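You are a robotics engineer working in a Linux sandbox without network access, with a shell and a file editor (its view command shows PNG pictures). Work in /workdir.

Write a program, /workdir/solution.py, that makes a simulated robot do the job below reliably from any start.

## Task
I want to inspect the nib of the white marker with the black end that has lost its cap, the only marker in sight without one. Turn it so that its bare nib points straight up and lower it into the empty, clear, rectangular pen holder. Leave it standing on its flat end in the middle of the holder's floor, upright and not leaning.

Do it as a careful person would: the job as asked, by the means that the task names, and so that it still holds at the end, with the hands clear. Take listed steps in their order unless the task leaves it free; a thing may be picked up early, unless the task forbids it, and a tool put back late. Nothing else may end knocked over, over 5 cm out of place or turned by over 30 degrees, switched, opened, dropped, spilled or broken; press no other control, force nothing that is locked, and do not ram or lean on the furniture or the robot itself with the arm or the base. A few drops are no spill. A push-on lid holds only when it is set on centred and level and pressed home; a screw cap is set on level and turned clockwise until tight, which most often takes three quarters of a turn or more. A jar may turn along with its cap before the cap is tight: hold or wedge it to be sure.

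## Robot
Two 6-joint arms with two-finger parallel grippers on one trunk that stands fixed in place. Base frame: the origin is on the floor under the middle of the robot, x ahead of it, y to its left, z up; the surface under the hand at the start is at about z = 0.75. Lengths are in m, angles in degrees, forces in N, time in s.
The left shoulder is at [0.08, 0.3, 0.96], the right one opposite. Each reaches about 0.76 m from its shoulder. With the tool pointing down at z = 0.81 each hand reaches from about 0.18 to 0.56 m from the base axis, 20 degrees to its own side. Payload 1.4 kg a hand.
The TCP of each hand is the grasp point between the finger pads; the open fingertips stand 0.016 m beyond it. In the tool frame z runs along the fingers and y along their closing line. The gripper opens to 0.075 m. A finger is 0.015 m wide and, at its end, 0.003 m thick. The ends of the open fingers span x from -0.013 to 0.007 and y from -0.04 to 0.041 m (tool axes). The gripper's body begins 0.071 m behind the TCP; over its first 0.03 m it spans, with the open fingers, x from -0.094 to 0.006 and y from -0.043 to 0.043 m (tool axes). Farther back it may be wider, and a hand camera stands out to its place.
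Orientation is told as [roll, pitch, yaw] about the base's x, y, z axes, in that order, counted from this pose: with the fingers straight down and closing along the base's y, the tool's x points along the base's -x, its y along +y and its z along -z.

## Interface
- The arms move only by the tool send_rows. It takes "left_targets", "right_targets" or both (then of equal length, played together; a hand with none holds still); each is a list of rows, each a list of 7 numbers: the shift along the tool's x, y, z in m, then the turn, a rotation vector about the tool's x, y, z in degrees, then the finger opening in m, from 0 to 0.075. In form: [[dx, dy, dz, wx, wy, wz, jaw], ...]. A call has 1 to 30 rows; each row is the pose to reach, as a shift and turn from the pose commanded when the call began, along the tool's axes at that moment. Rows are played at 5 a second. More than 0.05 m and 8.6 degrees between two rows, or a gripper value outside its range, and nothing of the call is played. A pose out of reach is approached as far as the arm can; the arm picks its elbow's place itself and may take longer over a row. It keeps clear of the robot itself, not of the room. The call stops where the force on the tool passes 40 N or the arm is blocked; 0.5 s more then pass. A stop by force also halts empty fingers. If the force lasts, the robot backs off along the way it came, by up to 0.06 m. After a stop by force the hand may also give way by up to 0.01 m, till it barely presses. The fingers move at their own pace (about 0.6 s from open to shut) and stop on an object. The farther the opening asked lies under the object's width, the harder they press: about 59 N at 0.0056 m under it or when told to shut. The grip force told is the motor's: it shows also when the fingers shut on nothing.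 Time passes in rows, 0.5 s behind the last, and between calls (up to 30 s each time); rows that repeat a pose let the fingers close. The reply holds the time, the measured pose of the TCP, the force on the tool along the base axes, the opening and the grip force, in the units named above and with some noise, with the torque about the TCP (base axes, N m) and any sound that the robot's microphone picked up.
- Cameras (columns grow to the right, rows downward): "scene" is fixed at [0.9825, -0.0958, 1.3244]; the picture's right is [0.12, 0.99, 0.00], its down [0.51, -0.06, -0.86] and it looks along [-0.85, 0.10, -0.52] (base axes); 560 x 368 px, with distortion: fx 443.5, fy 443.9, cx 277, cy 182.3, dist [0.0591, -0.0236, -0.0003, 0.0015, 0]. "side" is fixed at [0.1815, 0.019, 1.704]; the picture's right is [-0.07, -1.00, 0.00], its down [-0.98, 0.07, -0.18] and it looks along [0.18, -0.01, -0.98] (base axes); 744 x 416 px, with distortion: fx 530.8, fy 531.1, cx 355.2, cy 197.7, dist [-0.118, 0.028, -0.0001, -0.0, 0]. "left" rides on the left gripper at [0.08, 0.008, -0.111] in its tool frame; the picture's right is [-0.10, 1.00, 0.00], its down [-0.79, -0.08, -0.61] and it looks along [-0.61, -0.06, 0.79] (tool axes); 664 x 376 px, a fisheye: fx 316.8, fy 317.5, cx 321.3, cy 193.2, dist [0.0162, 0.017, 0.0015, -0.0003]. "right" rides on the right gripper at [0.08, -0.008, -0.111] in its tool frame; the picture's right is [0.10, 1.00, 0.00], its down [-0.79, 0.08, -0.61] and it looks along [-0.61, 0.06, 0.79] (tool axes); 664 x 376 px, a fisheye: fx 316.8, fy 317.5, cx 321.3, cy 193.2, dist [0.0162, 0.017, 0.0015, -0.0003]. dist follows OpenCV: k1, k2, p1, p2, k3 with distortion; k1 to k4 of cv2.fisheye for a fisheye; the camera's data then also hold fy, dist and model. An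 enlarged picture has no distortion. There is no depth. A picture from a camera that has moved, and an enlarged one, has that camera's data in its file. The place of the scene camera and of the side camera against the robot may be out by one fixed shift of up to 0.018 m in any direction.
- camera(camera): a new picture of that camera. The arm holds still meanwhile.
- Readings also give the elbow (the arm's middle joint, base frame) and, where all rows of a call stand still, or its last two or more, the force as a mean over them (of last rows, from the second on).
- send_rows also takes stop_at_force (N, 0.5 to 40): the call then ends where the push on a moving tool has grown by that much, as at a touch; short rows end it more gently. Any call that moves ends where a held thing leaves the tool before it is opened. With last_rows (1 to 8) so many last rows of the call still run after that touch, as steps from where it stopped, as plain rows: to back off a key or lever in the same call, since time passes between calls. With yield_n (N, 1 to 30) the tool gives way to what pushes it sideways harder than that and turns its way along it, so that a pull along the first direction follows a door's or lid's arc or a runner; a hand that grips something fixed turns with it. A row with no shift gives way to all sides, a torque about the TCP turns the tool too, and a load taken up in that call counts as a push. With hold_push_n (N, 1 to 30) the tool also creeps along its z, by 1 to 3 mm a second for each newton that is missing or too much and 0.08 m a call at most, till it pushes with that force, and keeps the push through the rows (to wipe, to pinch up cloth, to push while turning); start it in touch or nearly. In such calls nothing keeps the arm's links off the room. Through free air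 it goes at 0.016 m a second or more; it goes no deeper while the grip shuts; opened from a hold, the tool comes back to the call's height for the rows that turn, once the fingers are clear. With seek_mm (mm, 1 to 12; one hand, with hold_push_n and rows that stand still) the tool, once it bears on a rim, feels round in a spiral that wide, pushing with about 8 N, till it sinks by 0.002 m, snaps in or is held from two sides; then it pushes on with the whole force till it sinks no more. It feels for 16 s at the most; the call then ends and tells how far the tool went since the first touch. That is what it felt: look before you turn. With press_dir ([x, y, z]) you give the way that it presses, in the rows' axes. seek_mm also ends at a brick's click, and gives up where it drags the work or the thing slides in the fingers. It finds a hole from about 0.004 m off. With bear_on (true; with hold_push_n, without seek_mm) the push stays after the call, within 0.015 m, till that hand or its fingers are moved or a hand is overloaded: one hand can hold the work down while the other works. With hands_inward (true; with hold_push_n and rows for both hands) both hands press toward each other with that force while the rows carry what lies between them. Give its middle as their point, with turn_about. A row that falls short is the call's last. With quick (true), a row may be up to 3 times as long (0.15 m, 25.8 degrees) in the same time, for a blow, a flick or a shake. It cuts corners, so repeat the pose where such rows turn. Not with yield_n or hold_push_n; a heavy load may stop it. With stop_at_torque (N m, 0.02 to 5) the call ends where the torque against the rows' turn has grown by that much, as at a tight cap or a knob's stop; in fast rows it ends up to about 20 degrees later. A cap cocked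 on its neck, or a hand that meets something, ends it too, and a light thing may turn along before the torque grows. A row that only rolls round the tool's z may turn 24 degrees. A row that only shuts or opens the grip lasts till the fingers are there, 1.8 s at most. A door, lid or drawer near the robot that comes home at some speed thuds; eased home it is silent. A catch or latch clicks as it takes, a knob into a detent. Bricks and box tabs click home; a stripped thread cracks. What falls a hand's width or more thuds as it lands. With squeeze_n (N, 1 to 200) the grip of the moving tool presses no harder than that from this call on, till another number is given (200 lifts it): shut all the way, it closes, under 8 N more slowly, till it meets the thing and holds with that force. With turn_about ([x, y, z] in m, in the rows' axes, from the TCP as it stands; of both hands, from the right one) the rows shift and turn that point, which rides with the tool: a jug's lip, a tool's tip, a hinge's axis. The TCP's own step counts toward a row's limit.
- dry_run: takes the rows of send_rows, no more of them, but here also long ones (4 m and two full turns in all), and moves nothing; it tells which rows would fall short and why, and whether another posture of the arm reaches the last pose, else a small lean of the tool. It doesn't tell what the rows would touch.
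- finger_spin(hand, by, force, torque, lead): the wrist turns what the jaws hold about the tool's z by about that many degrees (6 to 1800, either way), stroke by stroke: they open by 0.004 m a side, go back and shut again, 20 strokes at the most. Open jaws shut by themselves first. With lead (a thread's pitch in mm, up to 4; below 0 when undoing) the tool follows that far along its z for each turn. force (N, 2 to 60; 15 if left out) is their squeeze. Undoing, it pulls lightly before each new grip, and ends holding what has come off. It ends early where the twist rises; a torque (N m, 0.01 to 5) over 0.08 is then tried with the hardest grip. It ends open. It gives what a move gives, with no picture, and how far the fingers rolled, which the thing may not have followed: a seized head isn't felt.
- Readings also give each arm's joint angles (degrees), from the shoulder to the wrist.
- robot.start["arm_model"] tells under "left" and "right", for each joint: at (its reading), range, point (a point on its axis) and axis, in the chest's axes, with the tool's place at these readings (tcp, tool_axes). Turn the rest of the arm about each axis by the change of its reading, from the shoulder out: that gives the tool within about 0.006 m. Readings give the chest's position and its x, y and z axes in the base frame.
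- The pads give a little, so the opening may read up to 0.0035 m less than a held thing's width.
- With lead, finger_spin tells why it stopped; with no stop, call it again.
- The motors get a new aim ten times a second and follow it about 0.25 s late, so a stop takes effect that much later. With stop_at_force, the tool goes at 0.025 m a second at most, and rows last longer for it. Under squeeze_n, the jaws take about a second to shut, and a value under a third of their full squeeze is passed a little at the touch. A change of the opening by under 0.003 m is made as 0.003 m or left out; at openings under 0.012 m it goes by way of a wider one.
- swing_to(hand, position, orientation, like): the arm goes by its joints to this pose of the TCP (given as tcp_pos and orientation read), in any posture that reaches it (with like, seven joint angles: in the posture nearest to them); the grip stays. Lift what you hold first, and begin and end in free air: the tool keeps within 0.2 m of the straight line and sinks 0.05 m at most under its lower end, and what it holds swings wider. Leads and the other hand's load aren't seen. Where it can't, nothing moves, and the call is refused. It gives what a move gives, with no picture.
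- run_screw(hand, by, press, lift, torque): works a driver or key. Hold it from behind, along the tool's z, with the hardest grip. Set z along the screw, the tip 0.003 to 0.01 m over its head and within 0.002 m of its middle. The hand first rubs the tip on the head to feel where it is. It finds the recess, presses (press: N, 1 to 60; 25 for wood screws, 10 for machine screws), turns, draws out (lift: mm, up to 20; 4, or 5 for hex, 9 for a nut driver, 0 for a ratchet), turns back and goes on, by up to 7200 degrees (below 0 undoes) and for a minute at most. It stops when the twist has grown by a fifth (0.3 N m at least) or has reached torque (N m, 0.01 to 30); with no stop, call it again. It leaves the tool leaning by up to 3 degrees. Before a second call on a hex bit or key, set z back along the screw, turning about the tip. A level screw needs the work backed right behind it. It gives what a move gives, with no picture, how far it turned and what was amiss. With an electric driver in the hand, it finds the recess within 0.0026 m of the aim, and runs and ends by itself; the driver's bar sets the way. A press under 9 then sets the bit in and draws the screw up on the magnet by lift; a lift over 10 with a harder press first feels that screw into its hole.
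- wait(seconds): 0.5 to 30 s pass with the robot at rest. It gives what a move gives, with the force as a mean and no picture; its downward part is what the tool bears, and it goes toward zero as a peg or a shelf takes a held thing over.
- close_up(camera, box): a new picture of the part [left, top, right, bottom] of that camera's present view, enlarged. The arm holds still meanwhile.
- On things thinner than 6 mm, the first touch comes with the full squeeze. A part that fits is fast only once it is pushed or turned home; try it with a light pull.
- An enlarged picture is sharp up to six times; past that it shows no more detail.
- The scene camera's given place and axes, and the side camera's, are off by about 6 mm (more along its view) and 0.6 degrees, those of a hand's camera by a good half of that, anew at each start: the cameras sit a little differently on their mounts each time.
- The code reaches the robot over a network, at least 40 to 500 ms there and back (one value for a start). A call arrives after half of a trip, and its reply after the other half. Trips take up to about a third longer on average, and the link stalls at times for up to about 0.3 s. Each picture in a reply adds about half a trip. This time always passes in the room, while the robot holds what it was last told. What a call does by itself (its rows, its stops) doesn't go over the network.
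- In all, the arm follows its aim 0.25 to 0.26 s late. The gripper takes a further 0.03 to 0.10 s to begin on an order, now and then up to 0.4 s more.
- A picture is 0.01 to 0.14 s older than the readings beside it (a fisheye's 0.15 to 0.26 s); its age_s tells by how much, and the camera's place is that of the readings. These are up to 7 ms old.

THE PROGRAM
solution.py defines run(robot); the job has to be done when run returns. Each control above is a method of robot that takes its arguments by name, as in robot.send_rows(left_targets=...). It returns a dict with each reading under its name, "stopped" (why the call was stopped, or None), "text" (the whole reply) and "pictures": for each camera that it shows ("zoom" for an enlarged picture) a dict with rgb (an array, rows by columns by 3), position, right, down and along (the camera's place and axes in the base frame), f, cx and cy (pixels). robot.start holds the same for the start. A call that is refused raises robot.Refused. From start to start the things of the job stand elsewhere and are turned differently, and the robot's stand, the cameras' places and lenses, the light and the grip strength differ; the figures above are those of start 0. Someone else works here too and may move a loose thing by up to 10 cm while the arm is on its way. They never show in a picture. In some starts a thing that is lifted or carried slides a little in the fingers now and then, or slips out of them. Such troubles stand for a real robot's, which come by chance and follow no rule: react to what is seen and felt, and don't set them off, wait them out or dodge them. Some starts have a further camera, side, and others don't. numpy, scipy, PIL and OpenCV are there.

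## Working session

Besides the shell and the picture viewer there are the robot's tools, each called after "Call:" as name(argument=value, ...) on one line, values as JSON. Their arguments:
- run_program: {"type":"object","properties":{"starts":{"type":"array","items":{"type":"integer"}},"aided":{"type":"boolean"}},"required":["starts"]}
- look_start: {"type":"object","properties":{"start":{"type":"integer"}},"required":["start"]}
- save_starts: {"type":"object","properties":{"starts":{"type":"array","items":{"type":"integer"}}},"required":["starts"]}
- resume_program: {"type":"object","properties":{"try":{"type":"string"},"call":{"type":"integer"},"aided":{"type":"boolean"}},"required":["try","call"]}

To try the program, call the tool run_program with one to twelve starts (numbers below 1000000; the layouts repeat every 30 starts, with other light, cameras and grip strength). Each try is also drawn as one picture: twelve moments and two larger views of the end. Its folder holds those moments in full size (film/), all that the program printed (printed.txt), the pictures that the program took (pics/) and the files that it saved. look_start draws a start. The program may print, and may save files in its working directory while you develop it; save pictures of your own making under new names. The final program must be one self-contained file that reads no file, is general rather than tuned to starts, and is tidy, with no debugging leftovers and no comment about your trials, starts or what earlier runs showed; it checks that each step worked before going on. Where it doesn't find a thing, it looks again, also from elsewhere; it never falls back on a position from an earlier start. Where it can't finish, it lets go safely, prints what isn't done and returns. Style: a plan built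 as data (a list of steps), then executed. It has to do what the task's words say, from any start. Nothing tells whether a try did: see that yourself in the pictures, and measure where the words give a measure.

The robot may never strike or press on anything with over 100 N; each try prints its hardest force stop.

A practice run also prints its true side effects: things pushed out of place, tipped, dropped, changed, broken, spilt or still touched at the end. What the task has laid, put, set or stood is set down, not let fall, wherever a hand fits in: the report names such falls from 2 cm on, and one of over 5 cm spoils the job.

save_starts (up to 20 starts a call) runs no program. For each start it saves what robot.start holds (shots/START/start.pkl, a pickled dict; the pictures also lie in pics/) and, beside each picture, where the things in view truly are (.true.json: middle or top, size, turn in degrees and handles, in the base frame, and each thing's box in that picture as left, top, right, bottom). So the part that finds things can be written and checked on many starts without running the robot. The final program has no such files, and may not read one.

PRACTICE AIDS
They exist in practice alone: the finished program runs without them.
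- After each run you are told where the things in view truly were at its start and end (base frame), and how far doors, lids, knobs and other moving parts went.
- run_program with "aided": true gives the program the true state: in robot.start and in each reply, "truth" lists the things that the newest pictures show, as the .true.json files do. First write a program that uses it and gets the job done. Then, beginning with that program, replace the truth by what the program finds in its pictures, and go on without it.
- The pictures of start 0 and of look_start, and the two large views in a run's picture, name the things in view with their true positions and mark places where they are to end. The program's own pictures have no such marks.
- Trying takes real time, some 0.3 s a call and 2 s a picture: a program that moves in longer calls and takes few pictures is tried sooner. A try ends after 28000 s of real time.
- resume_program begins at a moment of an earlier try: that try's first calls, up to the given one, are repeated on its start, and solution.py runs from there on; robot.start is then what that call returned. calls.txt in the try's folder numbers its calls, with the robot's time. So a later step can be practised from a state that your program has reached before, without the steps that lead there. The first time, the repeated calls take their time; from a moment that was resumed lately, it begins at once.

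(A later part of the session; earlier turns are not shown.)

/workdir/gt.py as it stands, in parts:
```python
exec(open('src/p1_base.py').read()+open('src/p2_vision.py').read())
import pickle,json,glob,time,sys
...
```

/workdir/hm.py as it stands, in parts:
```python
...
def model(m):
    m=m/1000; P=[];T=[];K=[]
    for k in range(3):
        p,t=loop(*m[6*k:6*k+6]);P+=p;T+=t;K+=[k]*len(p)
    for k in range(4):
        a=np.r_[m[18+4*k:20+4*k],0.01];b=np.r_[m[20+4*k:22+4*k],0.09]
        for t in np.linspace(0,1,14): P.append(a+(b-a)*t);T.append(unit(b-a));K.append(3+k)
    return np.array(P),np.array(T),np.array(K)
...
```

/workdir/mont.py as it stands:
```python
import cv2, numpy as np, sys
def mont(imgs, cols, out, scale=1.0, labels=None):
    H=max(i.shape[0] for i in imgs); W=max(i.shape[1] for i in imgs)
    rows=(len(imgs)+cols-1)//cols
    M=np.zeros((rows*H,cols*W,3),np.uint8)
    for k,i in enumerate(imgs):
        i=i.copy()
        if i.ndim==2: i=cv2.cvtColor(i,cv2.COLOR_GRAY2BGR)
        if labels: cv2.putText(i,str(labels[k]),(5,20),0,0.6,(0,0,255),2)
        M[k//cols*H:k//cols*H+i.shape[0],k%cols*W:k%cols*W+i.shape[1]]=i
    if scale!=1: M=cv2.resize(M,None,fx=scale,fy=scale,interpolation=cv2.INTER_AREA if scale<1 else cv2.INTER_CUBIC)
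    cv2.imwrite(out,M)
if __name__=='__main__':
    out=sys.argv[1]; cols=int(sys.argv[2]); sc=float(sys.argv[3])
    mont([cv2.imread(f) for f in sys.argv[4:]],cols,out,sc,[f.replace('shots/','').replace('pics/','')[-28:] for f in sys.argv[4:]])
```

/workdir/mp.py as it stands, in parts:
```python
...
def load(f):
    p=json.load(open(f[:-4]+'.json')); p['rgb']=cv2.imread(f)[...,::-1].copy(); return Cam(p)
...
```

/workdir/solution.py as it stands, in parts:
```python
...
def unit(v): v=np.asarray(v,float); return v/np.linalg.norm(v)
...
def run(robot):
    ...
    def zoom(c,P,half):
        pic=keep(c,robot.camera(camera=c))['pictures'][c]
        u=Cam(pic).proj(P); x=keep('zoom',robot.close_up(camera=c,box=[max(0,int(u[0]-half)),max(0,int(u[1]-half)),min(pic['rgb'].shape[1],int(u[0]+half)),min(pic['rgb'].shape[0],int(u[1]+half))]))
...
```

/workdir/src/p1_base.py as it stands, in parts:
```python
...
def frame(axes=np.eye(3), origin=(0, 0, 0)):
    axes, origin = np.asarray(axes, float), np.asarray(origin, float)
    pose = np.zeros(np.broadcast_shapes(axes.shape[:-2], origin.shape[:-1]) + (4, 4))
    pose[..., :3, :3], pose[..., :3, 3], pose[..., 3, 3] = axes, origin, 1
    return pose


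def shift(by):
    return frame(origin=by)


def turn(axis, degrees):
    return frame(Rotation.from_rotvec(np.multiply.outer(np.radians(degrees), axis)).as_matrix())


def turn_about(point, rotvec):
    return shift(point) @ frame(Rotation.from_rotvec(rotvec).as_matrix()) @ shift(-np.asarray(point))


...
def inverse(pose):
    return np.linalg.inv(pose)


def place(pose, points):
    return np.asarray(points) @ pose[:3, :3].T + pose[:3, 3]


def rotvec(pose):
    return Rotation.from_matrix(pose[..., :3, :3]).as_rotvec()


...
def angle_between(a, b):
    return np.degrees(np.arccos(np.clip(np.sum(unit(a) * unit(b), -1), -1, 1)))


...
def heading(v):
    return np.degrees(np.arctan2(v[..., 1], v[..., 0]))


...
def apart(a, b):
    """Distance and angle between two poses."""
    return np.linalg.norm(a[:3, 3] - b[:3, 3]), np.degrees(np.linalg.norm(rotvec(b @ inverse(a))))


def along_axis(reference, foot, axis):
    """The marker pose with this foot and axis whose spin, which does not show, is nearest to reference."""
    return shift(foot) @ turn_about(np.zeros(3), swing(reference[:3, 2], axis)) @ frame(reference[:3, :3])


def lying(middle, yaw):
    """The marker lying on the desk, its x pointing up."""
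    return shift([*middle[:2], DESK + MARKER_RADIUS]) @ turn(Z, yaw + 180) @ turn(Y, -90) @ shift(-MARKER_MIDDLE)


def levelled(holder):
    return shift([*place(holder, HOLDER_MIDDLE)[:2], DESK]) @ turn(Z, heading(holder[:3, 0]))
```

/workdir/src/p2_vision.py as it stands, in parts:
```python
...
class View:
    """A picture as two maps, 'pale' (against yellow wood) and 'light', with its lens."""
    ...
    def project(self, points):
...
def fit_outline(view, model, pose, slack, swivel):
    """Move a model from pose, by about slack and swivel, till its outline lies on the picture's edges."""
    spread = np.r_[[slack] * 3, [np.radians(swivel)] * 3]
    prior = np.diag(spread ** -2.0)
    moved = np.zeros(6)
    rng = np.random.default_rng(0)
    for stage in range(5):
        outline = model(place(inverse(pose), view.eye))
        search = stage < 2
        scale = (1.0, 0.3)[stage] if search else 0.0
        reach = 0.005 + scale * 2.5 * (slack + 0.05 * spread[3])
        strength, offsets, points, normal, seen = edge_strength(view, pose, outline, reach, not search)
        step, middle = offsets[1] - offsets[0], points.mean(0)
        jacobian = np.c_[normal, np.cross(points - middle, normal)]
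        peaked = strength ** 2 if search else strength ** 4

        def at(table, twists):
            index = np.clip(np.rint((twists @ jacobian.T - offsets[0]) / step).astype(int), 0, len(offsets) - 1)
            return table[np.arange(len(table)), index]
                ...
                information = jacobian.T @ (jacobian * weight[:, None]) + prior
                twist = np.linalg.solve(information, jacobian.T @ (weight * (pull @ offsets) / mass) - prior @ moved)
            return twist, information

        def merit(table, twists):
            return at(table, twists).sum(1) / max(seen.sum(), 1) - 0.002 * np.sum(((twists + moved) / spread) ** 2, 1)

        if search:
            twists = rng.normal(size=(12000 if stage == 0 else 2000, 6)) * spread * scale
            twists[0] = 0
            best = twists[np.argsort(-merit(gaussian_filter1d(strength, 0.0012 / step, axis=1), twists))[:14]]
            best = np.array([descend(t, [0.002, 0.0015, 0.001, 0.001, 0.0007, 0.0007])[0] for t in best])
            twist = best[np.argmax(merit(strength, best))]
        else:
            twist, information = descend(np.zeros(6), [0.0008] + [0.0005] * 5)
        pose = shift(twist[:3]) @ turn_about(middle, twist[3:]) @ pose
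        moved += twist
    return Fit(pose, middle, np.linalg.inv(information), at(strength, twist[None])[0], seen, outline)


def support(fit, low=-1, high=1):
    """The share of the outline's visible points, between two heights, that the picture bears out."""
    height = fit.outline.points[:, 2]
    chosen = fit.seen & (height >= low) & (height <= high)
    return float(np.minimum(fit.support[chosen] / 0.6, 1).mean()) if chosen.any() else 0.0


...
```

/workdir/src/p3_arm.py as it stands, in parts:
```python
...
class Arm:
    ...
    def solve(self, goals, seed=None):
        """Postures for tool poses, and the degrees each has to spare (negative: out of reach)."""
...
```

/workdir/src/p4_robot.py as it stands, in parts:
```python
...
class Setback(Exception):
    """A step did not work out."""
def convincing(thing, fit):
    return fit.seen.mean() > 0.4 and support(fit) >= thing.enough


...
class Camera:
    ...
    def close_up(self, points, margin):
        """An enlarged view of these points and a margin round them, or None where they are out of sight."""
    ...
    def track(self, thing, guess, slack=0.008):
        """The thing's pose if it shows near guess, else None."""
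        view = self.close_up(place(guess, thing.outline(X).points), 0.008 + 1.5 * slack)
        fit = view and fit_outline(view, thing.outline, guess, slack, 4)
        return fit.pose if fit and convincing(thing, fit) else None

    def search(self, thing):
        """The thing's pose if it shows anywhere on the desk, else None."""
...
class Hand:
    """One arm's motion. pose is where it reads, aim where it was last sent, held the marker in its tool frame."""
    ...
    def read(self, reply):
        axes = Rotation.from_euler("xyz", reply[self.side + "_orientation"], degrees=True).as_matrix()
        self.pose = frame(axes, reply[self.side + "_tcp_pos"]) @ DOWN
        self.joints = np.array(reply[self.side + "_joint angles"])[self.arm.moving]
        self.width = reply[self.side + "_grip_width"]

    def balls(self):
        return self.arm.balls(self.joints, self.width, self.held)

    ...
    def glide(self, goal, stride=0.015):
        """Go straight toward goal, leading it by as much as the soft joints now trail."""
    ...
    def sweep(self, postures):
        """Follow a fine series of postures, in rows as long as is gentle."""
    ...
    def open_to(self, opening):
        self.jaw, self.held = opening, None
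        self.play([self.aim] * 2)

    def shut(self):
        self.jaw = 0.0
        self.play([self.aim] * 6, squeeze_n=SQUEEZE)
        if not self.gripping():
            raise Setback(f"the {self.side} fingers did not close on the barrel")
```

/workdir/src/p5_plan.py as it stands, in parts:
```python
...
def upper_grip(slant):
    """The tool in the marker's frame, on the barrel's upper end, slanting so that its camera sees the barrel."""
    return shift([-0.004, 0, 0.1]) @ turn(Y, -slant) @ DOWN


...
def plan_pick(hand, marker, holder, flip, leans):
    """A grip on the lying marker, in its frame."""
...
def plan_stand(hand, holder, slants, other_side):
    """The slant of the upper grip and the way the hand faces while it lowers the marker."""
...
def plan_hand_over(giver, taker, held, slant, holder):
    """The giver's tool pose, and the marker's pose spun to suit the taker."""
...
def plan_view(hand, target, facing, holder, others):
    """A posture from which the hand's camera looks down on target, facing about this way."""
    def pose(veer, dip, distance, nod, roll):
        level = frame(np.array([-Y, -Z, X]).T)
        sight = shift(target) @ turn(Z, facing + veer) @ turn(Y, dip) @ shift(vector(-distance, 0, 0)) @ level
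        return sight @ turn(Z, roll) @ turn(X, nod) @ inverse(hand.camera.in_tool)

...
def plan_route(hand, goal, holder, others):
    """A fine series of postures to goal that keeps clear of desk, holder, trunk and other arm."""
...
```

```bash
cd /workdir && sed -i 's/turn(Z, roll) @ turn(X, nod)/turn(Z, roll) @ turn(X, -nod)/' src/p5_plan.py && python3 t1.py 0 1 2 3 4 5 18 | grep -E "view|M \["
```

```text
0 M [0.52 0.1 ] H [ 0.39 -0.13] -145.0 mount [-0.75 -1.28 -3.73] [-0.78 -2.06  2.19]
   view [ 18.  39. 115.  -6.  19. 106.] dist 0.3 veer -21.0 dip 37.0 px [ 0.   -0.25  0.97] times 0.3 1.3 0.3
1 M [0.47 0.15] H [ 0.51 -0.05] -47.0 mount [ 1.58 -2.42 -3.29] [ 0.16  0.94 -2.03]
   view [  5.  44. 105.  -1.  23. 104.] dist 0.29 veer -8.0 dip 37.0 px [ 0.   -0.3   0.95] times 0.3 1.3 0.4
2 M [0.52 0.05] H [ 0.44 -0.24] -28.0 mount [-0.37  2.03 -2.64] [ 2.87 -1.25 -4.36]
   view [ 24.  53.  76.  21.  21. 103.] dist 0.34 veer -27.0 dip 39.0 px [ 0.   -0.26  0.97] times 0.3 1.2 0.5
3 M [0.47 0.1 ] H [ 0.47 -0.2 ] -3.0 mount [-2.52 -2.28  7.64] [ 1.24 -1.84  0.46]
   view [ 18.  53.  82.  15.  18. 103.] dist 0.34 veer -22.0 dip 36.0 px [-0.   -0.25  0.97] times 0.3 1.2 0.3
4 M [0.52 0.05] H [ 0.39 -0.09] -96.0 mount [-0.38  3.39  5.43] [ 2.15  2.15 -4.85]
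   view [  7.  27. 135. -12.  20. 104.] dist 0.32 veer -12.0 dip 35.0 px [ 0.   -0.31  0.95] times 0.4 1.3 0.3
5 M [0.52 0.05] H [ 0.49 -0.14] -25.0 mount [ 1.15  0.37 -1.96] [ 2.19  2.37 -1.55]
   view [  7.  47.  96.  13.  15. 101.] dist 0.36 veer -18.0 dip 32.0 px [-0.   -0.31  0.95] times 0.3 1.2 0.5
18 M [0.52 0.1 ] H [ 0.57 -0.02] 81.0 mount [-0.93  1.2  -1.3 ] [ 0.97 -0.74  1.82]
   view [  0.  55.  82.  19.  18. 103.] dist 0.29 veer -10.0 dip 38.0 px [-0.   -0.27  0.96] times 0.5 1.6 0.4
```

```bash
cd /workdir && sed -i 's/level = frame(np.array(\[-Y, -Z, X\]).T)/level = frame(np.array([Y, Z, X]).T)/' src/p5_plan.py && python3 t1.py 0 1 2 3 4 5 18 | grep -E "view|M \["
```

```text
0 M [0.52 0.1 ] H [ 0.39 -0.13] -145.0 mount [-0.75 -1.28 -3.73] [-0.78 -2.06  2.19]
   view [ 46.   6. 124.   5.  78. -20.] dist 0.29 veer -3.0 dip 22.0 px [-0.   -0.27  0.96] times 0.4 1.3 0.4
1 M [0.47 0.15] H [ 0.51 -0.05] -47.0 mount [ 1.58 -2.42 -3.29] [ 0.16  0.94 -2.03]
   view [ 25.  18. 108.  14.  64. -36.] dist 0.29 veer -3.0 dip 22.0 px [-0.   -0.27  0.96] times 0.5 1.9 0.4
2 M [0.52 0.05] H [ 0.44 -0.24] -28.0 mount [-0.37  2.03 -2.64] [ 2.87 -1.25 -4.36]
   view [ 49.  31.  89.  18.  79. -12.] dist 0.29 veer -4.0 dip 22.0 px [-0.   -0.22  0.98] times 0.4 1.4 0.4
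3 M [0.47 0.1 ] H [ 0.47 -0.2 ] -3.0 mount [-2.52 -2.28  7.64] [ 1.24 -1.84  0.46]
   view [ 42.  31.  89.  20.  73. -19.] dist 0.29 veer -4.0 dip 22.0 px [ 0.   -0.22  0.98] times 0.4 1.4 0.3
4 M [0.52 0.05] H [ 0.39 -0.09] -96.0 mount [-0.38  3.39  5.43] [ 2.15  2.15 -4.85]
   view [ 38.   1. 128.   8.  70. -26.] dist 0.29 veer -5.0 dip 22.0 px [-0.   -0.28  0.96] times 0.4 1.3 0.4
5 M [0.52 0.05] H [ 0.49 -0.14] -25.0 mount [ 1.15  0.37 -1.96] [ 2.19  2.37 -1.55]
   view [ 35.  25.  98.  15.  68. -28.] dist 0.29 veer -5.0 dip 22.0 px [ 0.   -0.28  0.96] times 0.4 1.1 0.3
18 M [0.52 0.1 ] H [ 0.57 -0.02] 81.0 mount [-0.93  1.2  -1.3 ] [ 0.97 -0.74  1.82]
   view [ 15.  34.  83.  34.  58. -43.] dist 0.29 veer -5.0 dip 22.0 px [-0.   -0.21  0.98] times 0.3 1.3 0.5
```

```bash
cd /workdir && cat > src/p6_steps.py <<'E'
# ------------------------------------------------------------------- steps

class Job:
    """What is known so far, and the moves and looks that the steps share."""

    def __init__(self, robot):
        self.hands = self.picker, self.setter = Hand(robot, "left"), Hand(robot, "right")
        self.fixed = [Camera(robot, name) for name in ("side", "scene") if name in robot.start["pictures"]]
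        self.holder = shift(-Z)
        self.marker = self.slant = self.relative = None
        self.holder_in = {}

    def other(self, hand):
        return self.hands[hand is self.hands[0]]

    def travel(self, hand, joints):
        hand.sweep(plan_route(hand, joints, self.holder, self.other(hand).balls()))

    def reach(self, hand, pose):
        joints, spare = hand.arm.solve(pose)
        if spare < -3:
            raise Setback(f"the {hand.side} arm cannot reach")
        self.travel(hand, joints)

    def park(self, hand):
        if np.abs(hand.joints - PARKED).max() > 3:
            self.travel(hand, PARKED)

    def cameras(self):
        """Every camera as it stands, then again with the free hands out of the way or over parts of the desk."""
        free = [hand for hand in self.hands if hand.held is None]
        yield from self.fixed + [hand.camera for hand in free]
        for hand in free:
            self.park(hand)
        yield from self.fixed
        for spot, hand in product(((0.48, 0.1), (0.48, -0.15), (0.5, 0.35), (0.5, -0.38)), free):
            facing = heading(np.array(spot) - hand.arm.points[0, :2])
            joints = plan_view(hand, (*spot, DESK + 0.1), facing, self.holder, self.other(hand).balls())
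            if joints is not None:
                self.travel(hand, joints)
                yield hand.camera
                self.park(hand)

    def find(self, thing):
        for camera in self.cameras():
            pose = camera.search(thing)
            if pose is not None:
                return pose
        raise Setback(f"the {thing.name} is nowhere to be seen")

    def close_in(self, hand, marker, grip):
        """Steer the open fingers onto the marker, looking again at each stage, and shut them."""
        for slack, back in ((0.016, 0.04), (0.008, 0.015), (0.005, 0), (0.004, 0), (0.004, 0), (0.004, 0)):
            seen = hand.camera.track(MARKER, marker, slack)
            if seen is None:
                raise Setback(f"the marker is not where the {hand.side} hand expected it")
            marker = along_axis(marker, seen[:3, 3], seen[:3, 2])
            distance, angle = apart(hand.pose, marker @ grip)
            if distance < 0.003 and angle < 5:
                hand.shut()
                hand.held = inverse(hand.pose) @ marker
                return
            hand.settle(marker @ grip @ shift(-back * Z), 0.0015 + back / 10)
        raise Setback(f"the {hand.side} hand could not be steered onto the marker")

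    def check_grip(self, hand):
        """See how the marker sits in the fingers now."""
        guess = hand.pose @ hand.held
        seen = hand.camera.track(MARKER, guess)
        if seen is None:
            raise Setback(f"the marker does not show in the {hand.side} hand")
        hand.held = inverse(hand.pose) @ along_axis(guess, seen[:3, 3], seen[:3, 2])

    def sighting(self, camera, slack):
        """The marker's pose and the camera's eye in the holder's frame, or None unless the camera shows both."""
        own = camera.hand is self.setter
        thing = MARKER if own else MARKER_BASE
        holder = self.setter.pose @ self.setter.held @ inverse(self.relative) if own else self.holder_in[camera]
        points = np.vstack([HOLDER.outline().points, place(self.relative, thing.outline(X).points)])
        view = camera.close_up(place(holder, points), 0.01 + slack)
        if view is None:
            return None
        holder_fit = fit_outline(view, HOLDER.outline, holder, slack if own else 0.004, 3)
        marker_fit = fit_outline(view, thing.outline, (holder if own else holder_fit.pose) @ self.relative, slack, 4)
        if not (convincing(HOLDER, holder_fit) and convincing(thing, marker_fit)):
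            return None
        self.holder_in[camera] = holder_fit.pose
        return inverse(holder_fit.pose) @ marker_fit.pose, place(inverse(holder_fit.pose), view.eye)

    def sight(self, slack):
        """Measure the marker against the holder; each camera counts most across its line of sight."""
        cameras = [self.picker.camera, self.setter.camera] + [c for c in self.fixed if c in self.holder_in]
        sightings = [s for s in (self.sighting(camera, slack) for camera in cameras) if s]
        if not sightings:
            raise Setback("no camera shows the marker with the pen holder")
        feet, axes, foot_weights, axis_weights = [], [], [], []
        for marker, eye in sightings:
            ray = unit(marker[:3, 3] - eye)
            across = unit(np.cross(ray, marker[:3, 2]))
            feet.append(marker[:3, 3])
            axes.append(marker[:3, 2])
            foot_weights.append(np.eye(3) - 0.97 * np.outer(ray, ray))
            axis_weights.append(np.outer(across, across) + 0.02 * np.eye(3))
        foot, axis = (np.linalg.solve(np.sum(w, 0), np.einsum("nij,nj->i", w, v))
                      for w, v in ((foot_weights, feet), (axis_weights, axes)))
        self.relative = along_axis(self.relative, foot, axis)

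    def errors(self):
        """How far the marker's foot is from the holder's middle, and how much it leans."""
        return np.linalg.norm(self.relative[:2, 3]), angle_between(self.relative[:3, 2], Z)

    def stand_at(self, height, tolerance, stride):
        """Bring the marker upright onto the holder's axis, its foot at this height over the desk."""
        hand = self.setter
        axes = turn(Z, heading(self.holder[:3, 0]))
        holder = shift((hand.pose @ hand.held - axes @ self.relative)[:3, 3]) @ axes
        held = inverse(hand.pose) @ holder @ self.relative
        hand.settle(holder @ along_axis(self.relative, height * Z, Z) @ inverse(held), tolerance, stride)
        self.relative = inverse(holder) @ hand.pose @ held


def find_holder(job):
    job.holder = levelled(job.find(HOLDER))


def find_marker(job):
    marker = job.find(MARKER)
    job.marker = lying(place(marker, MARKER_MIDDLE), heading(marker[:3, 2]))


def pick_up(job):
    stand = plan_stand(job.setter, job.holder, (30, 52), 1)
    job.slant = stand[0]
    grip = plan_pick(job.picker, job.marker, job.holder, 0, (-5, 20))
    hand = job.picker
    hand.jaw = APPROACH_OPENING
    job.reach(hand, job.marker @ grip @ PICK_OUTLOOK)
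    job.close_in(hand, job.marker, grip)
    hand.glide(shift(0.05 * Z) @ hand.pose, 0.01)


def turn_upright(job):
    job.check_grip(job.picker)
    meeting = plan_hand_over(job.picker, job.setter, job.picker.held, job.slant, job.holder)
    if meeting is None:
        raise Setback("the hands cannot meet with this grip")
    job.park(job.setter)
    job.reach(job.picker, meeting[0])
    job.marker = meeting[1]


def hand_over(job):
    giver, taker, grip = job.picker, job.setter, upper_grip(job.slant)
    job.check_grip(giver)
    marker = giver.pose @ giver.held
    marker = along_axis(job.marker, marker[:3, 3], marker[:3, 2])
    taker.jaw = APPROACH_OPENING
    job.reach(taker, marker @ grip @ STAND_OFF)
    job.close_in(taker, marker, grip)
    giver.open_to(APPROACH_OPENING)
    giver.glide(giver.pose @ STAND_OFF)
    giver.jaw = FULLY_OPEN
    job.park(giver)


def watch_holder(job):
    watcher, setter = job.picker, job.setter
    job.check_grip(setter)
    stand = plan_stand(setter, job.holder, (job.slant, job.slant), 1)
    if stand is None:
        raise Setback("the pen holder is out of reach")
    spun = turn(Z, stand[1] - heading(job.holder[:3, 0]))
    job.relative = shift(HOVER * Z) @ spun
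    job.reach(setter, job.holder @ job.relative @ inverse(setter.held))
    path = job.holder @ shift(np.outer([HOVER, HOLDER_FLOOR], Z)) @ spun @ inverse(setter.held)
    bulk = setter.arm.balls(setter.arm.solve(path, setter.joints)[0], RELEASE_OPENING).reshape(-1, 4)
    joints = plan_view(watcher, place(job.holder, 0.075 * Z), stand[1] - 90, job.holder, bulk)
    if joints is None:
        raise Setback("there is no room to watch the pen holder")
    job.travel(watcher, joints)
    job.holder_in = {}
    for camera in [watcher.camera] + job.fixed:
        seen = camera.track(HOLDER, job.holder, 0.016)
        if seen is not None:
            job.holder_in[camera] = seen
    if watcher.camera not in job.holder_in:
        raise Setback("the pen holder is not where it was")
    job.sight(0.016)


def lower(job):
    for height, offset, lean in ((HOVER, 0.004, 3), (0.085, 0.005, 3), (0.045, 0.004, 2), (0.014, 0.002, 1.2)):
        for _ in range(5):
            job.stand_at(height, offset / 2, 0.01)
            job.sight(0.005)
            if np.all(np.array(job.errors()) < (offset, lean)):
                break
        else:
            raise Setback("the marker could not be lined up with the pen holder")
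    job.stand_at(HOLDER_FLOOR - 0.001, 0.001, 0.003)
    job.sight(0.004)


def let_go(job):
    hand = job.setter
    for opening in (0.021, RELEASE_OPENING):
        hand.open_to(opening)


def move_clear(job):
    job.setter.glide(shift(0.07 * Z) @ job.setter.pose, 0.006)
    job.park(job.setter)
    job.park(job.picker)


PLAN = [find_holder, find_marker, pick_up, turn_upright, hand_over, watch_holder, lower, let_go, move_clear]


def run(robot):
    job = Job(robot)
    for step in PLAN:
        try:
            step(job)
        except Setback as setback:
            print(step.__name__, setback)
            return
E
cat > src/dev_tail.py <<'E'

# ================= development only =================
import time, pickle
np.set_printoptions(precision=1, suppress=True, linewidth=200)
DEV = dict(truth={}, clock=0, n=0, cam=None, log=[], fits=[], last=None)
VERBOSE = @VERBOSE@
_logf = open('dev.txt', 'w')
def say(*a, loud=False):
    s = ' '.join(str(x) for x in a)
    _logf.write(f"[{DEV['clock']:.0f} c{DEV['n']}] {s}\n"); _logf.flush()
    if loud or VERBOSE: print(f"[{DEV['clock']:.0f} c{DEV['n']}]", s)
class Wrap:
    def __init__(s, r):
        s.r = r; s.start = r.start; s.Refused = r.Refused; s.note(r.start)
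    def note(s, x):
        for t in x.get('truth') or []: DEV['truth'][t['name']] = dict(t, n=DEV['n'])
        DEV['clock'] = x.get('clock', DEV['clock'])
    def __getattr__(s, k):
        f = getattr(s.r, k)
        def g(**kw):
            x = f(**kw); DEV['n'] += 1; s.note(x)
            if k == 'send_rows':
                side = 'left' if 'left_targets' in kw else 'right'
                _logf.write(f"    c{DEV['n']} {side} rows {len(kw[side+'_targets'])} pos {np.array(x[side+'_tcp_pos'])*1000} w {x[side+'_grip_width']*1000:.1f} F {np.array(x[side+'_ft_force'])}\n")
                extra = [l for l in x['text'].split('\n') if l and not l.startswith(('left_', 'right_', 'clock', 'chest'))]
                if extra: _logf.write('      ' + ' | '.join(extra)[:300] + '\n')
                if x['stopped']: say('STOPPED', x['stopped'], loud=True)
            else:
                DEV['cam'] = kw.get('camera'); p = list(x['pictures'].values())[0]; DEV['pic'] = p; DEV['im'] = None
            return x
        return g
_fit = fit_outline
def fit_outline(view, model, pose, slack, swivel):
    f = _fit(view, model, pose, slack, swivel)
    kind = 'H' if model is holder_outline else 'F' if model is finger_outline else 'M'
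    if kind != 'F' and DEV.get('pic') is not None and DEV['pic'].get('model') is None and 'dist' not in DEV['pic']:
        d = f.pose @ inverse(pose)
        _logf.write(f"      fit c{DEV['n']} {DEV['cam']} {kind} sup {support(f):.2f} seen {f.seen.mean():.2f} moved {(f.middle - place(inverse(d), f.middle))*1000} {np.degrees(rotvec(d))}" + (f" nib {support(f, low=0.106):.2f} foot {support(f, high=0.01):.2f}" if kind == 'M' else '') + '\n')
        if DEV['im'] is None: DEV['im'] = np.ascontiguousarray(DEV['pic']['rgb'][..., ::-1])
        for u, s in zip(view.project(place(f.pose, f.outline.points)), f.support):
            if np.all(np.abs(u) < 3000): cv2.circle(DEV['im'], (int(u[0]*16), int(u[1]*16)), 24, (0, 200, 0) if s > .4 else (0, 0, 255), -1, cv2.LINE_AA, 4)
        cv2.imwrite(f"o{DEV['n']:03d}_{DEV['cam']}.jpg", DEV['im'])
    return f
def true_line():
    m, h = DEV['truth'].get('black dry-wipe marker'), DEV['truth'].get('pen holder')
    if not m or not h: return ''
    return f"TRUE mid {place(inverse(shift([*h['centre'][:2], DESK]) @ turn(Z, h['yaw'])), m['centre'])*1000} tilt {m.get('tilt')} hyaw {h['yaw']} (c{m['n']})"
_sighting = Job.sighting
def sighting(s, camera, slack):
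    r = _sighting(s, camera, slack)
    say('   ', camera.name, None if r is None else f"foot {r[0][:3,3]*1000} mid {place(r[0], 0.064*Z)*1000} axis {np.degrees(r[0][:2,2])}")
    return r
Job.sighting = sighting
_sight = Job.sight
def sight(s, slack):
    p = s.relative
    _sight(s, slack); r = s.relative
    say(f"sight foot {r[:3,3]*1000} (pred {p[:3,3]*1000}) mid {place(r, 0.064*Z)*1000} axis {np.degrees(r[:2,2])} (pred {np.degrees(p[:2,2])})", true_line())
Job.sight = sight
_settle = Hand.settle
def settle(s, goal, *a, **k):
    n = DEV['n']; _settle(s, goal, *a, **k)
    say(f"  settle {s.side} calls {DEV['n']-n} miss {(s.pose-goal)[:3,3]*1000} {apart(s.pose, goal)[1]:.1f} lead {(s.aim-s.pose)[:3,3]*1000}")
Hand.settle = settle
_grip = Job.check_grip
def check_grip(s, hand):
    _grip(s, hand); say(f"held {hand.side} foot {hand.held[:3,3]*1000} axis {hand.held[:3,2]*100} w {hand.width*1000:.1f}")
Job.check_grip = check_grip
def _traced(f):
    def g(job):
        say('==', f.__name__); return f(job)
    g.__name__ = f.__name__
    return g
PLAN = [s._replace(action=_traced(s.action)) if hasattr(s, 'action') else _traced(s) for s in PLAN]
_run = run
def run(robot):
    _run(Wrap(robot)); say('end', true_line(), loud=True)
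E
cat > build.py <<'E'
import sys,glob
parts=sorted(glob.glob('src/p[0-9]_*.py'))
s=''.join(open(p).read() for p in parts)
if len(sys.argv)>1: s+=open('src/dev_tail.py').read().replace('@VERBOSE@',str(sys.argv[1]=='v'))
open('solution.py','w').write(s); compile(s,'solution.py','exec'); print(len(s.splitlines()),'lines')
E
python3 build.py v
```

```text
1047 lines
```

Call:
run_program(starts=[0], aided=true)

```text
start 0: the program crashed; ended at 3 s after 4 calls; force stops 0; side effects: none; picture: runs/009_start0/film.png
truly, at the start (base frame, m): black dry-wipe marker middle [0.457, 0.087, 0.758], turned -167.0 degrees; pen holder middle [0.388, -0.131, 0.801], turned -145.0 degrees; scale tare key middle [0.673, 0.335, 0.766], slid to -0.0 (shut 0.0, open 0.002); charging pad middle [0.65, -0.485, 0.754], turned -90.0 degrees; scale power key middle [0.688, 0.446, 0.766], slid to -0.0 (shut 0.0, open 0.002); desk scale middle [0.756, 0.38, 0.759], turned -98.0 degrees; exercise book's left page middle [0.739, 0.099, 0.754], its own corners [[0.627, 0.154, 0.753], [0.644, 0.017, 0.752], [0.852, 0.044, 0.752], [0.835, 0.18, 0.756]], 100% lying open; exercise book cover middle [0.74, 0.097, 0.752], turned to 0.0 degrees (shut 180.0, open 0.0); charging pad lead middle [0.751, -0.528, 0.752]
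truly, at the end (base frame, m): black dry-wipe marker middle [0.457, 0.087, 0.758], turned -167.0 degrees; pen holder middle [0.388, -0.131, 0.801], turned -145.0 degrees; scale tare key middle [0.673, 0.335, 0.766], slid to -0.0 (shut 0.0, open 0.002); charging pad middle [0.65, -0.485, 0.754], turned -90.0 degrees; scale power key middle [0.688, 0.446, 0.766], slid to -0.0 (shut 0.0, open 0.002); desk scale middle [0.756, 0.38, 0.759], turned -98.0 degrees; exercise book's left page middle [0.739, 0.099, 0.754], its own corners [[0.627, 0.154, 0.753], [0.644, 0.017, 0.752], [0.852, 0.044, 0.752], [0.835, 0.18, 0.756]], 100% lying open; exercise book cover middle [0.74, 0.097, 0.752], turned to 0.0 degrees (shut 180.0, open 0.0); charging pad lead middle [0.751, -0.528, 0.752]
truly, parts that move: scale tare key slides from 0 (shut) to 2 (open) mm: -0 at the start, -0 to -0 on the way, -0 at the end; scale power key slides from 0 (shut) to 2 (open) mm: -0 at the start, -0 to -0 on the way, -0 at the end; exercise book cover turns from 180 (shut) to 0 (open) degrees: 0 at the start, 0 to 0 on the way, 0 at the end
[0 c0] == find_holder
[0 c2] == find_marker
[0 c4] == pick_up
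Traceback (most recent call last):
  File "solution.py", line 1047, in run
    _run(Wrap(robot)); say('end', true_line(), loud=True)
    ~~~~^^^^^^^^^^^^^
  File "solution.py", line 967, in run
    step(job)
    ~~~~^^^^^
  File "solution.py", line 1041, in g
    say('==', f.__name__); return f(job)
                                  ~^^^^^
  File "solution.py", line 881, in pick_up
    job.reach(hand, job.marker @ grip @ PICK_OUTLOOK)
    ~~~~~~~~~^^^^^^^^^^^^^^^^^^^^^^^^^^^^^^^^^^^^^^^^
  File "solution.py", line 767, in reach
    self.travel(hand, joints)
    ~~~~~~~~~~~^^^^^^^^^^^^^^
  File "solution.py", line 761, in travel
    hand.sweep(plan_route(hand, joints, self.holder, self.other(hand).balls()))
               ~~~~~~~~~~^^^^^^^^^^^^^^^^^^^^^^^^^^^^^^^^^^^^^^^^^^^^^^^^^^^^^
  File "solution.py", line 730, in plan_route
    balls = hand.arm.balls(paths, max(hand.jaw, hand.width), hand.held)
  File "solution.py", line 427, in balls
    tool, points, _ = self.chain(joints)
                      ~~~~~~~~~~^^^^^^^^
  File "solution.py", line 406, in chain
    pose = pose @ shift(point) @ turn(axis, joints[..., i] - self.rest[i]) @ shift(-point)
                                 ~~~~^^^^^^^^^^^^^^^^^^^^^^^^^^^^^^^^^^^^^
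  File "solution.py", line 53, in turn
    return frame(Rotation.from_rotvec(np.multiply.outer(np.radians(degrees), axis)).as_matrix())
                 ~~~~~~~~~~~~~~~~~~~~^^^^^^^^^^^^^^^^^^^^^^^^^^^^^^^^^^^^^^^^^^^^^^
  File "scipy/spatial/transform/_rotation.pyx", line 1280, in scipy.spatial.transform._rotation.Rotation.from_rotvec
ValueError: Expected `rot_vec` to have shape (3,) or (N, 3), got (1, 25, 3)
```

```bash
cd /workdir && python3 - <<'E'
s=open('src/p1_base.py').read()
s=s.replace('''    return frame(Rotation.from_rotvec(np.multiply.outer(np.radians(degrees), axis)).as_matrix())
''','''    angle, cross = np.radians(degrees)[..., None, None], np.cross(np.eye(3), axis)
    return frame(np.eye(3) + np.sin(angle) * cross + (1 - np.cos(angle)) * cross @ cross)
''')
open('src/p1_base.py','w').write(s)
E
python3 - <<'E'
exec(open('/workdir/src/p1_base.py').read())
print(turn(Z,90).round(2), turn(unit([1,2,3]),np.array([[30.,40]])).shape, np.allclose(turn(unit([1,2,3]),33)[:3,:3],Rotation.from_rotvec(unit([1,2,3])*np.radians(33)).as_matrix()))
E
wc -l src/*; python3 build.py v
```

```text
[[ 0. -1.  0.  0.]
 [ 1.  0.  0.  0.]
 [ 0.  0.  1.  0.]
 [ 0.  0.  0.  1.]] (1, 2, 4, 4) True
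   77 src/dev_tail.py
  118 src/p1_base.py
  261 src/p2_vision.py
   84 src/p3_arm.py
  148 src/p4_robot.py
  134 src/p5_plan.py
  226 src/p6_steps.py
 1048 total
1048 lines
```

Call:
run_program(starts=[0], aided=true)

```text
start 0: the program ran to its end; ended at 5 s after 6 calls; force stops 0; side effects: none; picture: runs/010_start0/film.png
truly, at the start (base frame, m): black dry-wipe marker middle [0.457, 0.087, 0.758], turned -167.0 degrees; pen holder middle [0.388, -0.131, 0.801], turned -145.0 degrees; scale tare key middle [0.673, 0.335, 0.766], slid to -0.0 (shut 0.0, open 0.002); charging pad middle [0.65, -0.485, 0.754], turned -90.0 degrees; scale power key middle [0.688, 0.446, 0.766], slid to -0.0 (shut 0.0, open 0.002); desk scale middle [0.756, 0.38, 0.759], turned -98.0 degrees; exercise book's left page middle [0.739, 0.099, 0.754], its own corners [[0.627, 0.154, 0.753], [0.644, 0.017, 0.752], [0.852, 0.044, 0.752], [0.835, 0.18, 0.756]], 100% lying open; exercise book cover middle [0.74, 0.097, 0.752], turned to 0.0 degrees (shut 180.0, open 0.0); charging pad lead middle [0.751, -0.528, 0.752]
truly, at the end (base frame, m): black dry-wipe marker middle [0.457, 0.087, 0.758], turned -167.0 degrees; pen holder middle [0.388, -0.131, 0.801], turned -145.0 degrees; exercise book's left page middle [0.739, 0.099, 0.754], its own corners [[0.627, 0.154, 0.753], [0.644, 0.017, 0.752], [0.852, 0.044, 0.752], [0.835, 0.18, 0.756]], 100% lying open; exercise book cover middle [0.74, 0.097, 0.752], turned to 0.0 degrees (shut 180.0, open 0.0); charging pad middle [0.65, -0.485, 0.754], turned -90.0 degrees; scale tare key middle [0.673, 0.335, 0.766], slid to -0.0 (shut 0.0, open 0.002); exercise book middle [0.757, -0.041, 0.752],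 turned -83.0 degrees; exercise book's right page middle [0.757, -0.04, 0.754], its own corners [[0.644, 0.016, 0.752], [0.661, -0.121, 0.754], [0.87, -0.095, 0.753], [0.852, 0.042, 0.752]], 100% lying open; desk scale middle [0.756, 0.38, 0.759], turned -98.0 degrees; scale power key middle [0.688, 0.446, 0.766], slid to -0.0 (shut 0.0, open 0.002); charging pad lead middle [0.751, -0.528, 0.752]
truly, parts that move: scale tare key slides from 0 (shut) to 2 (open) mm: -0 at the start, -0 to -0 on the way, -0 at the end; scale power key slides from 0 (shut) to 2 (open) mm: -0 at the start, -0 to -0 on the way, -0 at the end; exercise book cover turns from 180 (shut) to 0 (open) degrees: 0 at the start, 0 to 0 on the way, 0 at the end
[0 c0] == find_holder
[0 c2] == find_marker
[0 c4] == pick_up
pick_up the marker is not where the left hand expected it
[5 c6] end TRUE mid [-181.6 -139.     8. ] tilt 90 hyaw -145.0 (c6)
```

```bash
cd /workdir/runs/010_start0 && cat dev.txt; ls . pics; python3 ../../mont.py ../../view/a.png 3 0.8 o*.jpg
```

```text
[0 c0] == find_holder
      fit c2 side H sup 0.89 seen 1.00 moved [-2.5  1.   7.1] [-0.2  0.1 -0.5]
      fit c2 side H sup 0.90 seen 1.00 moved [-2.5  1.   7.2] [-0.3  0.  -0.6]
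[0 c2] == find_marker
      fit c4 side M sup 0.84 seen 1.00 moved [-0.   0.2 -2.3] [ 0.2 -0.8  0.1] nib 1.00 foot 0.88
      fit c4 side M sup 0.59 seen 1.00 moved [ 5.6  1.3 -0.3] [-0.   0.1  0.1] nib 0.17 foot 0.43
[0 c4] == pick_up
    c5 left rows 10 pos [431.7  87.4 852.6] w 50.0 F [-6.   3.3 -1. ]
      left joints allow a turn about the tool's z of: [160.0, -80.0]
      fit c6 left M sup 0.52 seen 1.00 moved [ 20.4 -30.8 -54.9] [-0.3  1.  -1.7] nib 0.28 foot 0.09
[5 c6] end TRUE mid [-181.6 -139.     8. ] tilt 90 hyaw -145.0 (c6)
.:
calls.txt
dev.txt
film
film.png
o002_side.jpg
o004_side.jpg
o006_left.jpg
pics
printed.txt
solution.py

pics:
000_left.json
000_left.png
000_right.json
000_right.png
000_scene.json
000_scene.png
000_side.json
000_side.png
001_side.json
001_side.png
002_zoom.json
002_zoom.png
003_side.json
003_side.png
004_zoom.json
004_zoom.png
007_zoom.json
007_zoom.png
```

View /workdir/view/a.png

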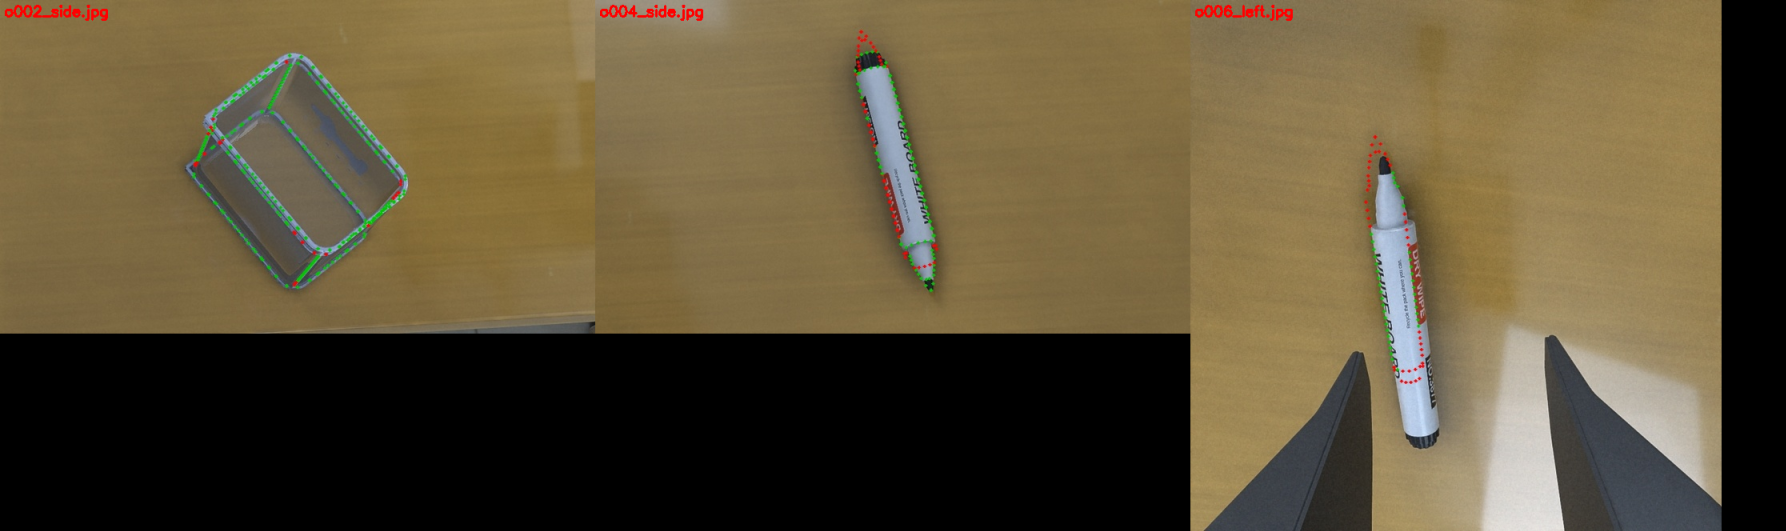

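```bash
cd /workdir && python3 - <<'E'
s=open('src/p2_vision.py').read()
old=s[s.index("    for stage in range(5):"):s.index("        reach = 0.005")]
s=s.replace(old,'''    for scale in (1.0, 1.0, 0.3, 0.0, 0.0, 0.0):
        outline = model(place(inverse(pose), view.eye))
        search = scale > 0
''')
old=s[s.index("            twists = rng.normal(size=(12000"):s.index("            best = np.array([descend")]
s=s.replace(old,'''            blurred = gaussian_filter1d(strength, 0.0012 / step, axis=1)
            modes = np.linalg.eigh((jacobian * spread).T @ (jacobian * spread))[1].T * spread * scale
            twists = np.vstack([np.zeros(6), rng.normal(size=(int(6000 * scale), 6)) @ modes])
            for _ in range(4):
                best = twists[np.argsort(-merit(blurred, twists))[:12]]
                leaps = rng.normal(size=(100, 12, 6)) * rng.choice([0, 0, 0.2, 1], (100, 12, 6))
                tries = np.concatenate([best[None], best + leaps @ modes])
                twists = tries[merit(blurred, tries.reshape(-1, 6)).reshape(-1, 12).argmax(0), np.arange(12)]
            best = twists
''')
open('src/p2_vision.py','w').write(s)
s=open('src/dev_tail.py').read()
s=s.replace("        d = f.pose @ inverse(pose)\n","""        d = f.pose @ inverse(pose)
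        DEV['fits'].append(dict(n=DEV['n'], cam=DEV['cam'], kind=kind if kind == 'H' or model is marker_outline else 'B', guess=pose, slack=slack, swivel=swivel, pose=f.pose, sup=support(f), eye=view.eye, truth=dict(DEV['truth']), pic={k: v for k, v in DEV['pic'].items() if k != 'rgb'}))
        pickle.dump(DEV['fits'], open('fits.pkl', 'wb'))
""")
open('src/dev_tail.py','w').write(s)
E
cat runs/010_start0/pics/007_zoom.json; cat runs/010_start0/calls.txt | cut -c1-200
cat > t2.py <<'E'
exec(''.join(open(f'src/{p}.py').read() for p in('p1_base','p2_vision')))
import json,time
np.set_printoptions(precision=1,suppress=True,linewidth=200)
p=json.load(open('runs/010_start0/pics/007_zoom.json')); p['rgb']=cv2.imread('runs/010_start0/pics/007_zoom.png')[...,::-1]
v=View(p); M=lying((.461,.088),-167); rng=np.random.default_rng(1)
for i in range(14):
    g=shift(rng.normal(size=3)*.01)@turn_about(place(M,MARKER_MIDDLE),rng.normal(size=3)*.04)@M
    t=time.time(); f=fit_outline(v,marker_outline,g,.016,4)
    print(round(support(f),2),place(f.pose,MARKER_MIDDLE)*1000,np.degrees(f.pose[:3,2]),round(time.time()-t,2))
E
python3 t2.py
```

```text
{"position": [0.3522, 0.0803, 0.9633], "right": [-0.1022, 0.9947, -0.0092], "down": [0.7841, 0.0863, 0.6146], "along": [0.6122, 0.0556, -0.7888], "f": 683.0, "cx": 326.9, "cy": 509.9, "age_s": 0.208}1 0.2 s camera
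2 1.2 s close_up
3 1.5 s camera
4 2.1 s close_up
5 5.3 s send_rows
6 5.4 s close_up
0.81 [471.3  71.4 757.6] [-56.2 -10.6  -3.9] 0.18
0.82 [471.6  71.3 756.8] [-56.1 -10.7  -4.6] 0.16
0.71 [472.4  70.8 752.9] [-56.2 -10.6  -3.9] 0.15
0.68 [471.7  69.6 746.2] [-56.4  -9.3   4.2] 0.15
0.24 [428.3  54.  707.1] [-56.4  -9.7   2.4] 0.16
0.82 [471.8  71.3 756.3] [-56.1 -10.8  -4.8] 0.16
0.82 [471.9  71.2 756. ] [-56.  -10.8  -5.2] 0.15
0.82 [471.6  71.3 756.7] [-56.1 -10.7  -4.6] 0.14
0.81 [471.3  71.4 757.5] [-56.2 -10.6  -4. ] 0.15
0.82 [471.9  71.2 756. ] [-56.  -10.8  -5.2] 0.15
0.82 [471.6  71.3 756.8] [-56.1 -10.7  -4.5] 0.13
0.68 [472.3  70.1 748.8] [-56.4  -9.9   0.3] 0.13
0.82 [471.7  71.3 756.7] [-56.1 -10.7  -4.7] 0.13
0.82 [471.9  71.2 755.9] [-56.  -10.8  -5.3] 0.13
```

```bash
cd /workdir && python3 build.py v
```

```text
1055 lines
```

Call:
run_program(starts=[0], aided=true)

```text
start 0: the program ran to its end; ended at 51 s after 40 calls; force stops 0; side effects: dry marker is still touched; picture: runs/011_start0/film.png
truly, at the start (base frame, m): black dry-wipe marker middle [0.457, 0.087, 0.758], turned -167.0 degrees; pen holder middle [0.388, -0.131, 0.801], turned -145.0 degrees; scale tare key middle [0.673, 0.335, 0.766], slid to -0.0 (shut 0.0, open 0.002); charging pad middle [0.65, -0.485, 0.754], turned -90.0 degrees; scale power key middle [0.688, 0.446, 0.766], slid to -0.0 (shut 0.0, open 0.002); desk scale middle [0.756, 0.38, 0.759], turned -98.0 degrees; exercise book's left page middle [0.739, 0.099, 0.754], its own corners [[0.627, 0.154, 0.753], [0.644, 0.017, 0.752], [0.852, 0.044, 0.752], [0.835, 0.18, 0.756]], 100% lying open; exercise book cover middle [0.74, 0.097, 0.752], turned to 0.0 degrees (shut 180.0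, open 0.0); charging pad lead middle [0.751, -0.528, 0.752]
truly, at the end (base frame, m): black dry-wipe marker middle [0.505, 0.105, 0.879], turned 89.0 degrees; pen holder middle [0.388, -0.131, 0.801], turned -145.0 degrees; exercise book's left page middle [0.739, 0.099, 0.754], its own corners [[0.627, 0.154, 0.753], [0.644, 0.017, 0.752], [0.852, 0.044, 0.752], [0.835, 0.18, 0.756]], 100% lying open; exercise book cover middle [0.74, 0.097, 0.752], turned to 0.0 degrees (shut 180.0, open 0.0); scale tare key middle [0.673, 0.335, 0.766], slid to -0.0 (shut 0.0, open 0.002); exercise book middle [0.757, -0.041, 0.752], turned -83.0 degrees; exercise book's right page middle [0.757, -0.04, 0.754], its own corners [[0.644, 0.016, 0.752], [0.661, -0.121, 0.754], [0.87, -0.095, 0.753], [0.852, 0.042, 0.752]], 100% lying open; desk scale middle [0.756, 0.38, 0.759], turned -98.0 degrees; red permanent marker cap middle [0.878, -0.059, 0.759], turned -76.0 degrees
truly, parts that move: scale tare key slides from 0 (shut) to 2 (open) mm: -0 at the start, -0 to -0 on the way, -0 at the end; scale power key slides from 0 (shut) to 2 (open) mm: -0 at the start, -0 to -0 on the way, -0 at the end; exercise book cover turns from 180 (shut) to 0 (open) degrees: 0 at the start, 0 to 0 on the way, 0 at the end; right desk drawer slides from 0 (shut) to 320 (open) mm: 0 at the start, 0 to 0 on the way, 0 at the end
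[0 c0] == find_holder
[0 c2] == find_marker
[0 c4] == pick_up
[10 c7]   settle left calls 1 miss [ 0.9 -2.   0.5] 0.8 lead [-1.7  1.7 -4. ]
[12 c10]   settle left calls 2 miss [-1.2  0.5 -2.3] 0.4 lead [ 0.   2.6 -5.7]
[19 c17]   settle left calls 6 miss [ 0.8 -1.1  1. ] 0.2 lead [ -5.3  11.4 -12.4]
[25 c24]   settle left calls 6 miss [ 1.  -1.5  2.2] 0.3 lead [ -8.2  12.6 -11.2]
[31 c31]   settle left calls 6 miss [ 1.2 -1.2  2. ] 0.4 lead [ -9.5  11.  -11.5]
[37 c34] == turn_upright
[37 c35] held left foot [-40.7  -0.1  10.1] axis [100.    0.1   1.8] w 15.9
[47 c37] == hand_over
[47 c38] held left foot [-40.   -1.5   8.8] axis [99.9  0.2  3.4] w 15.9
hand_over the marker is not where the right hand expected it
[51 c40] end TRUE mid [-231.2 -126.2  129. ] tilt 35 hyaw -145.0 (c40)
```

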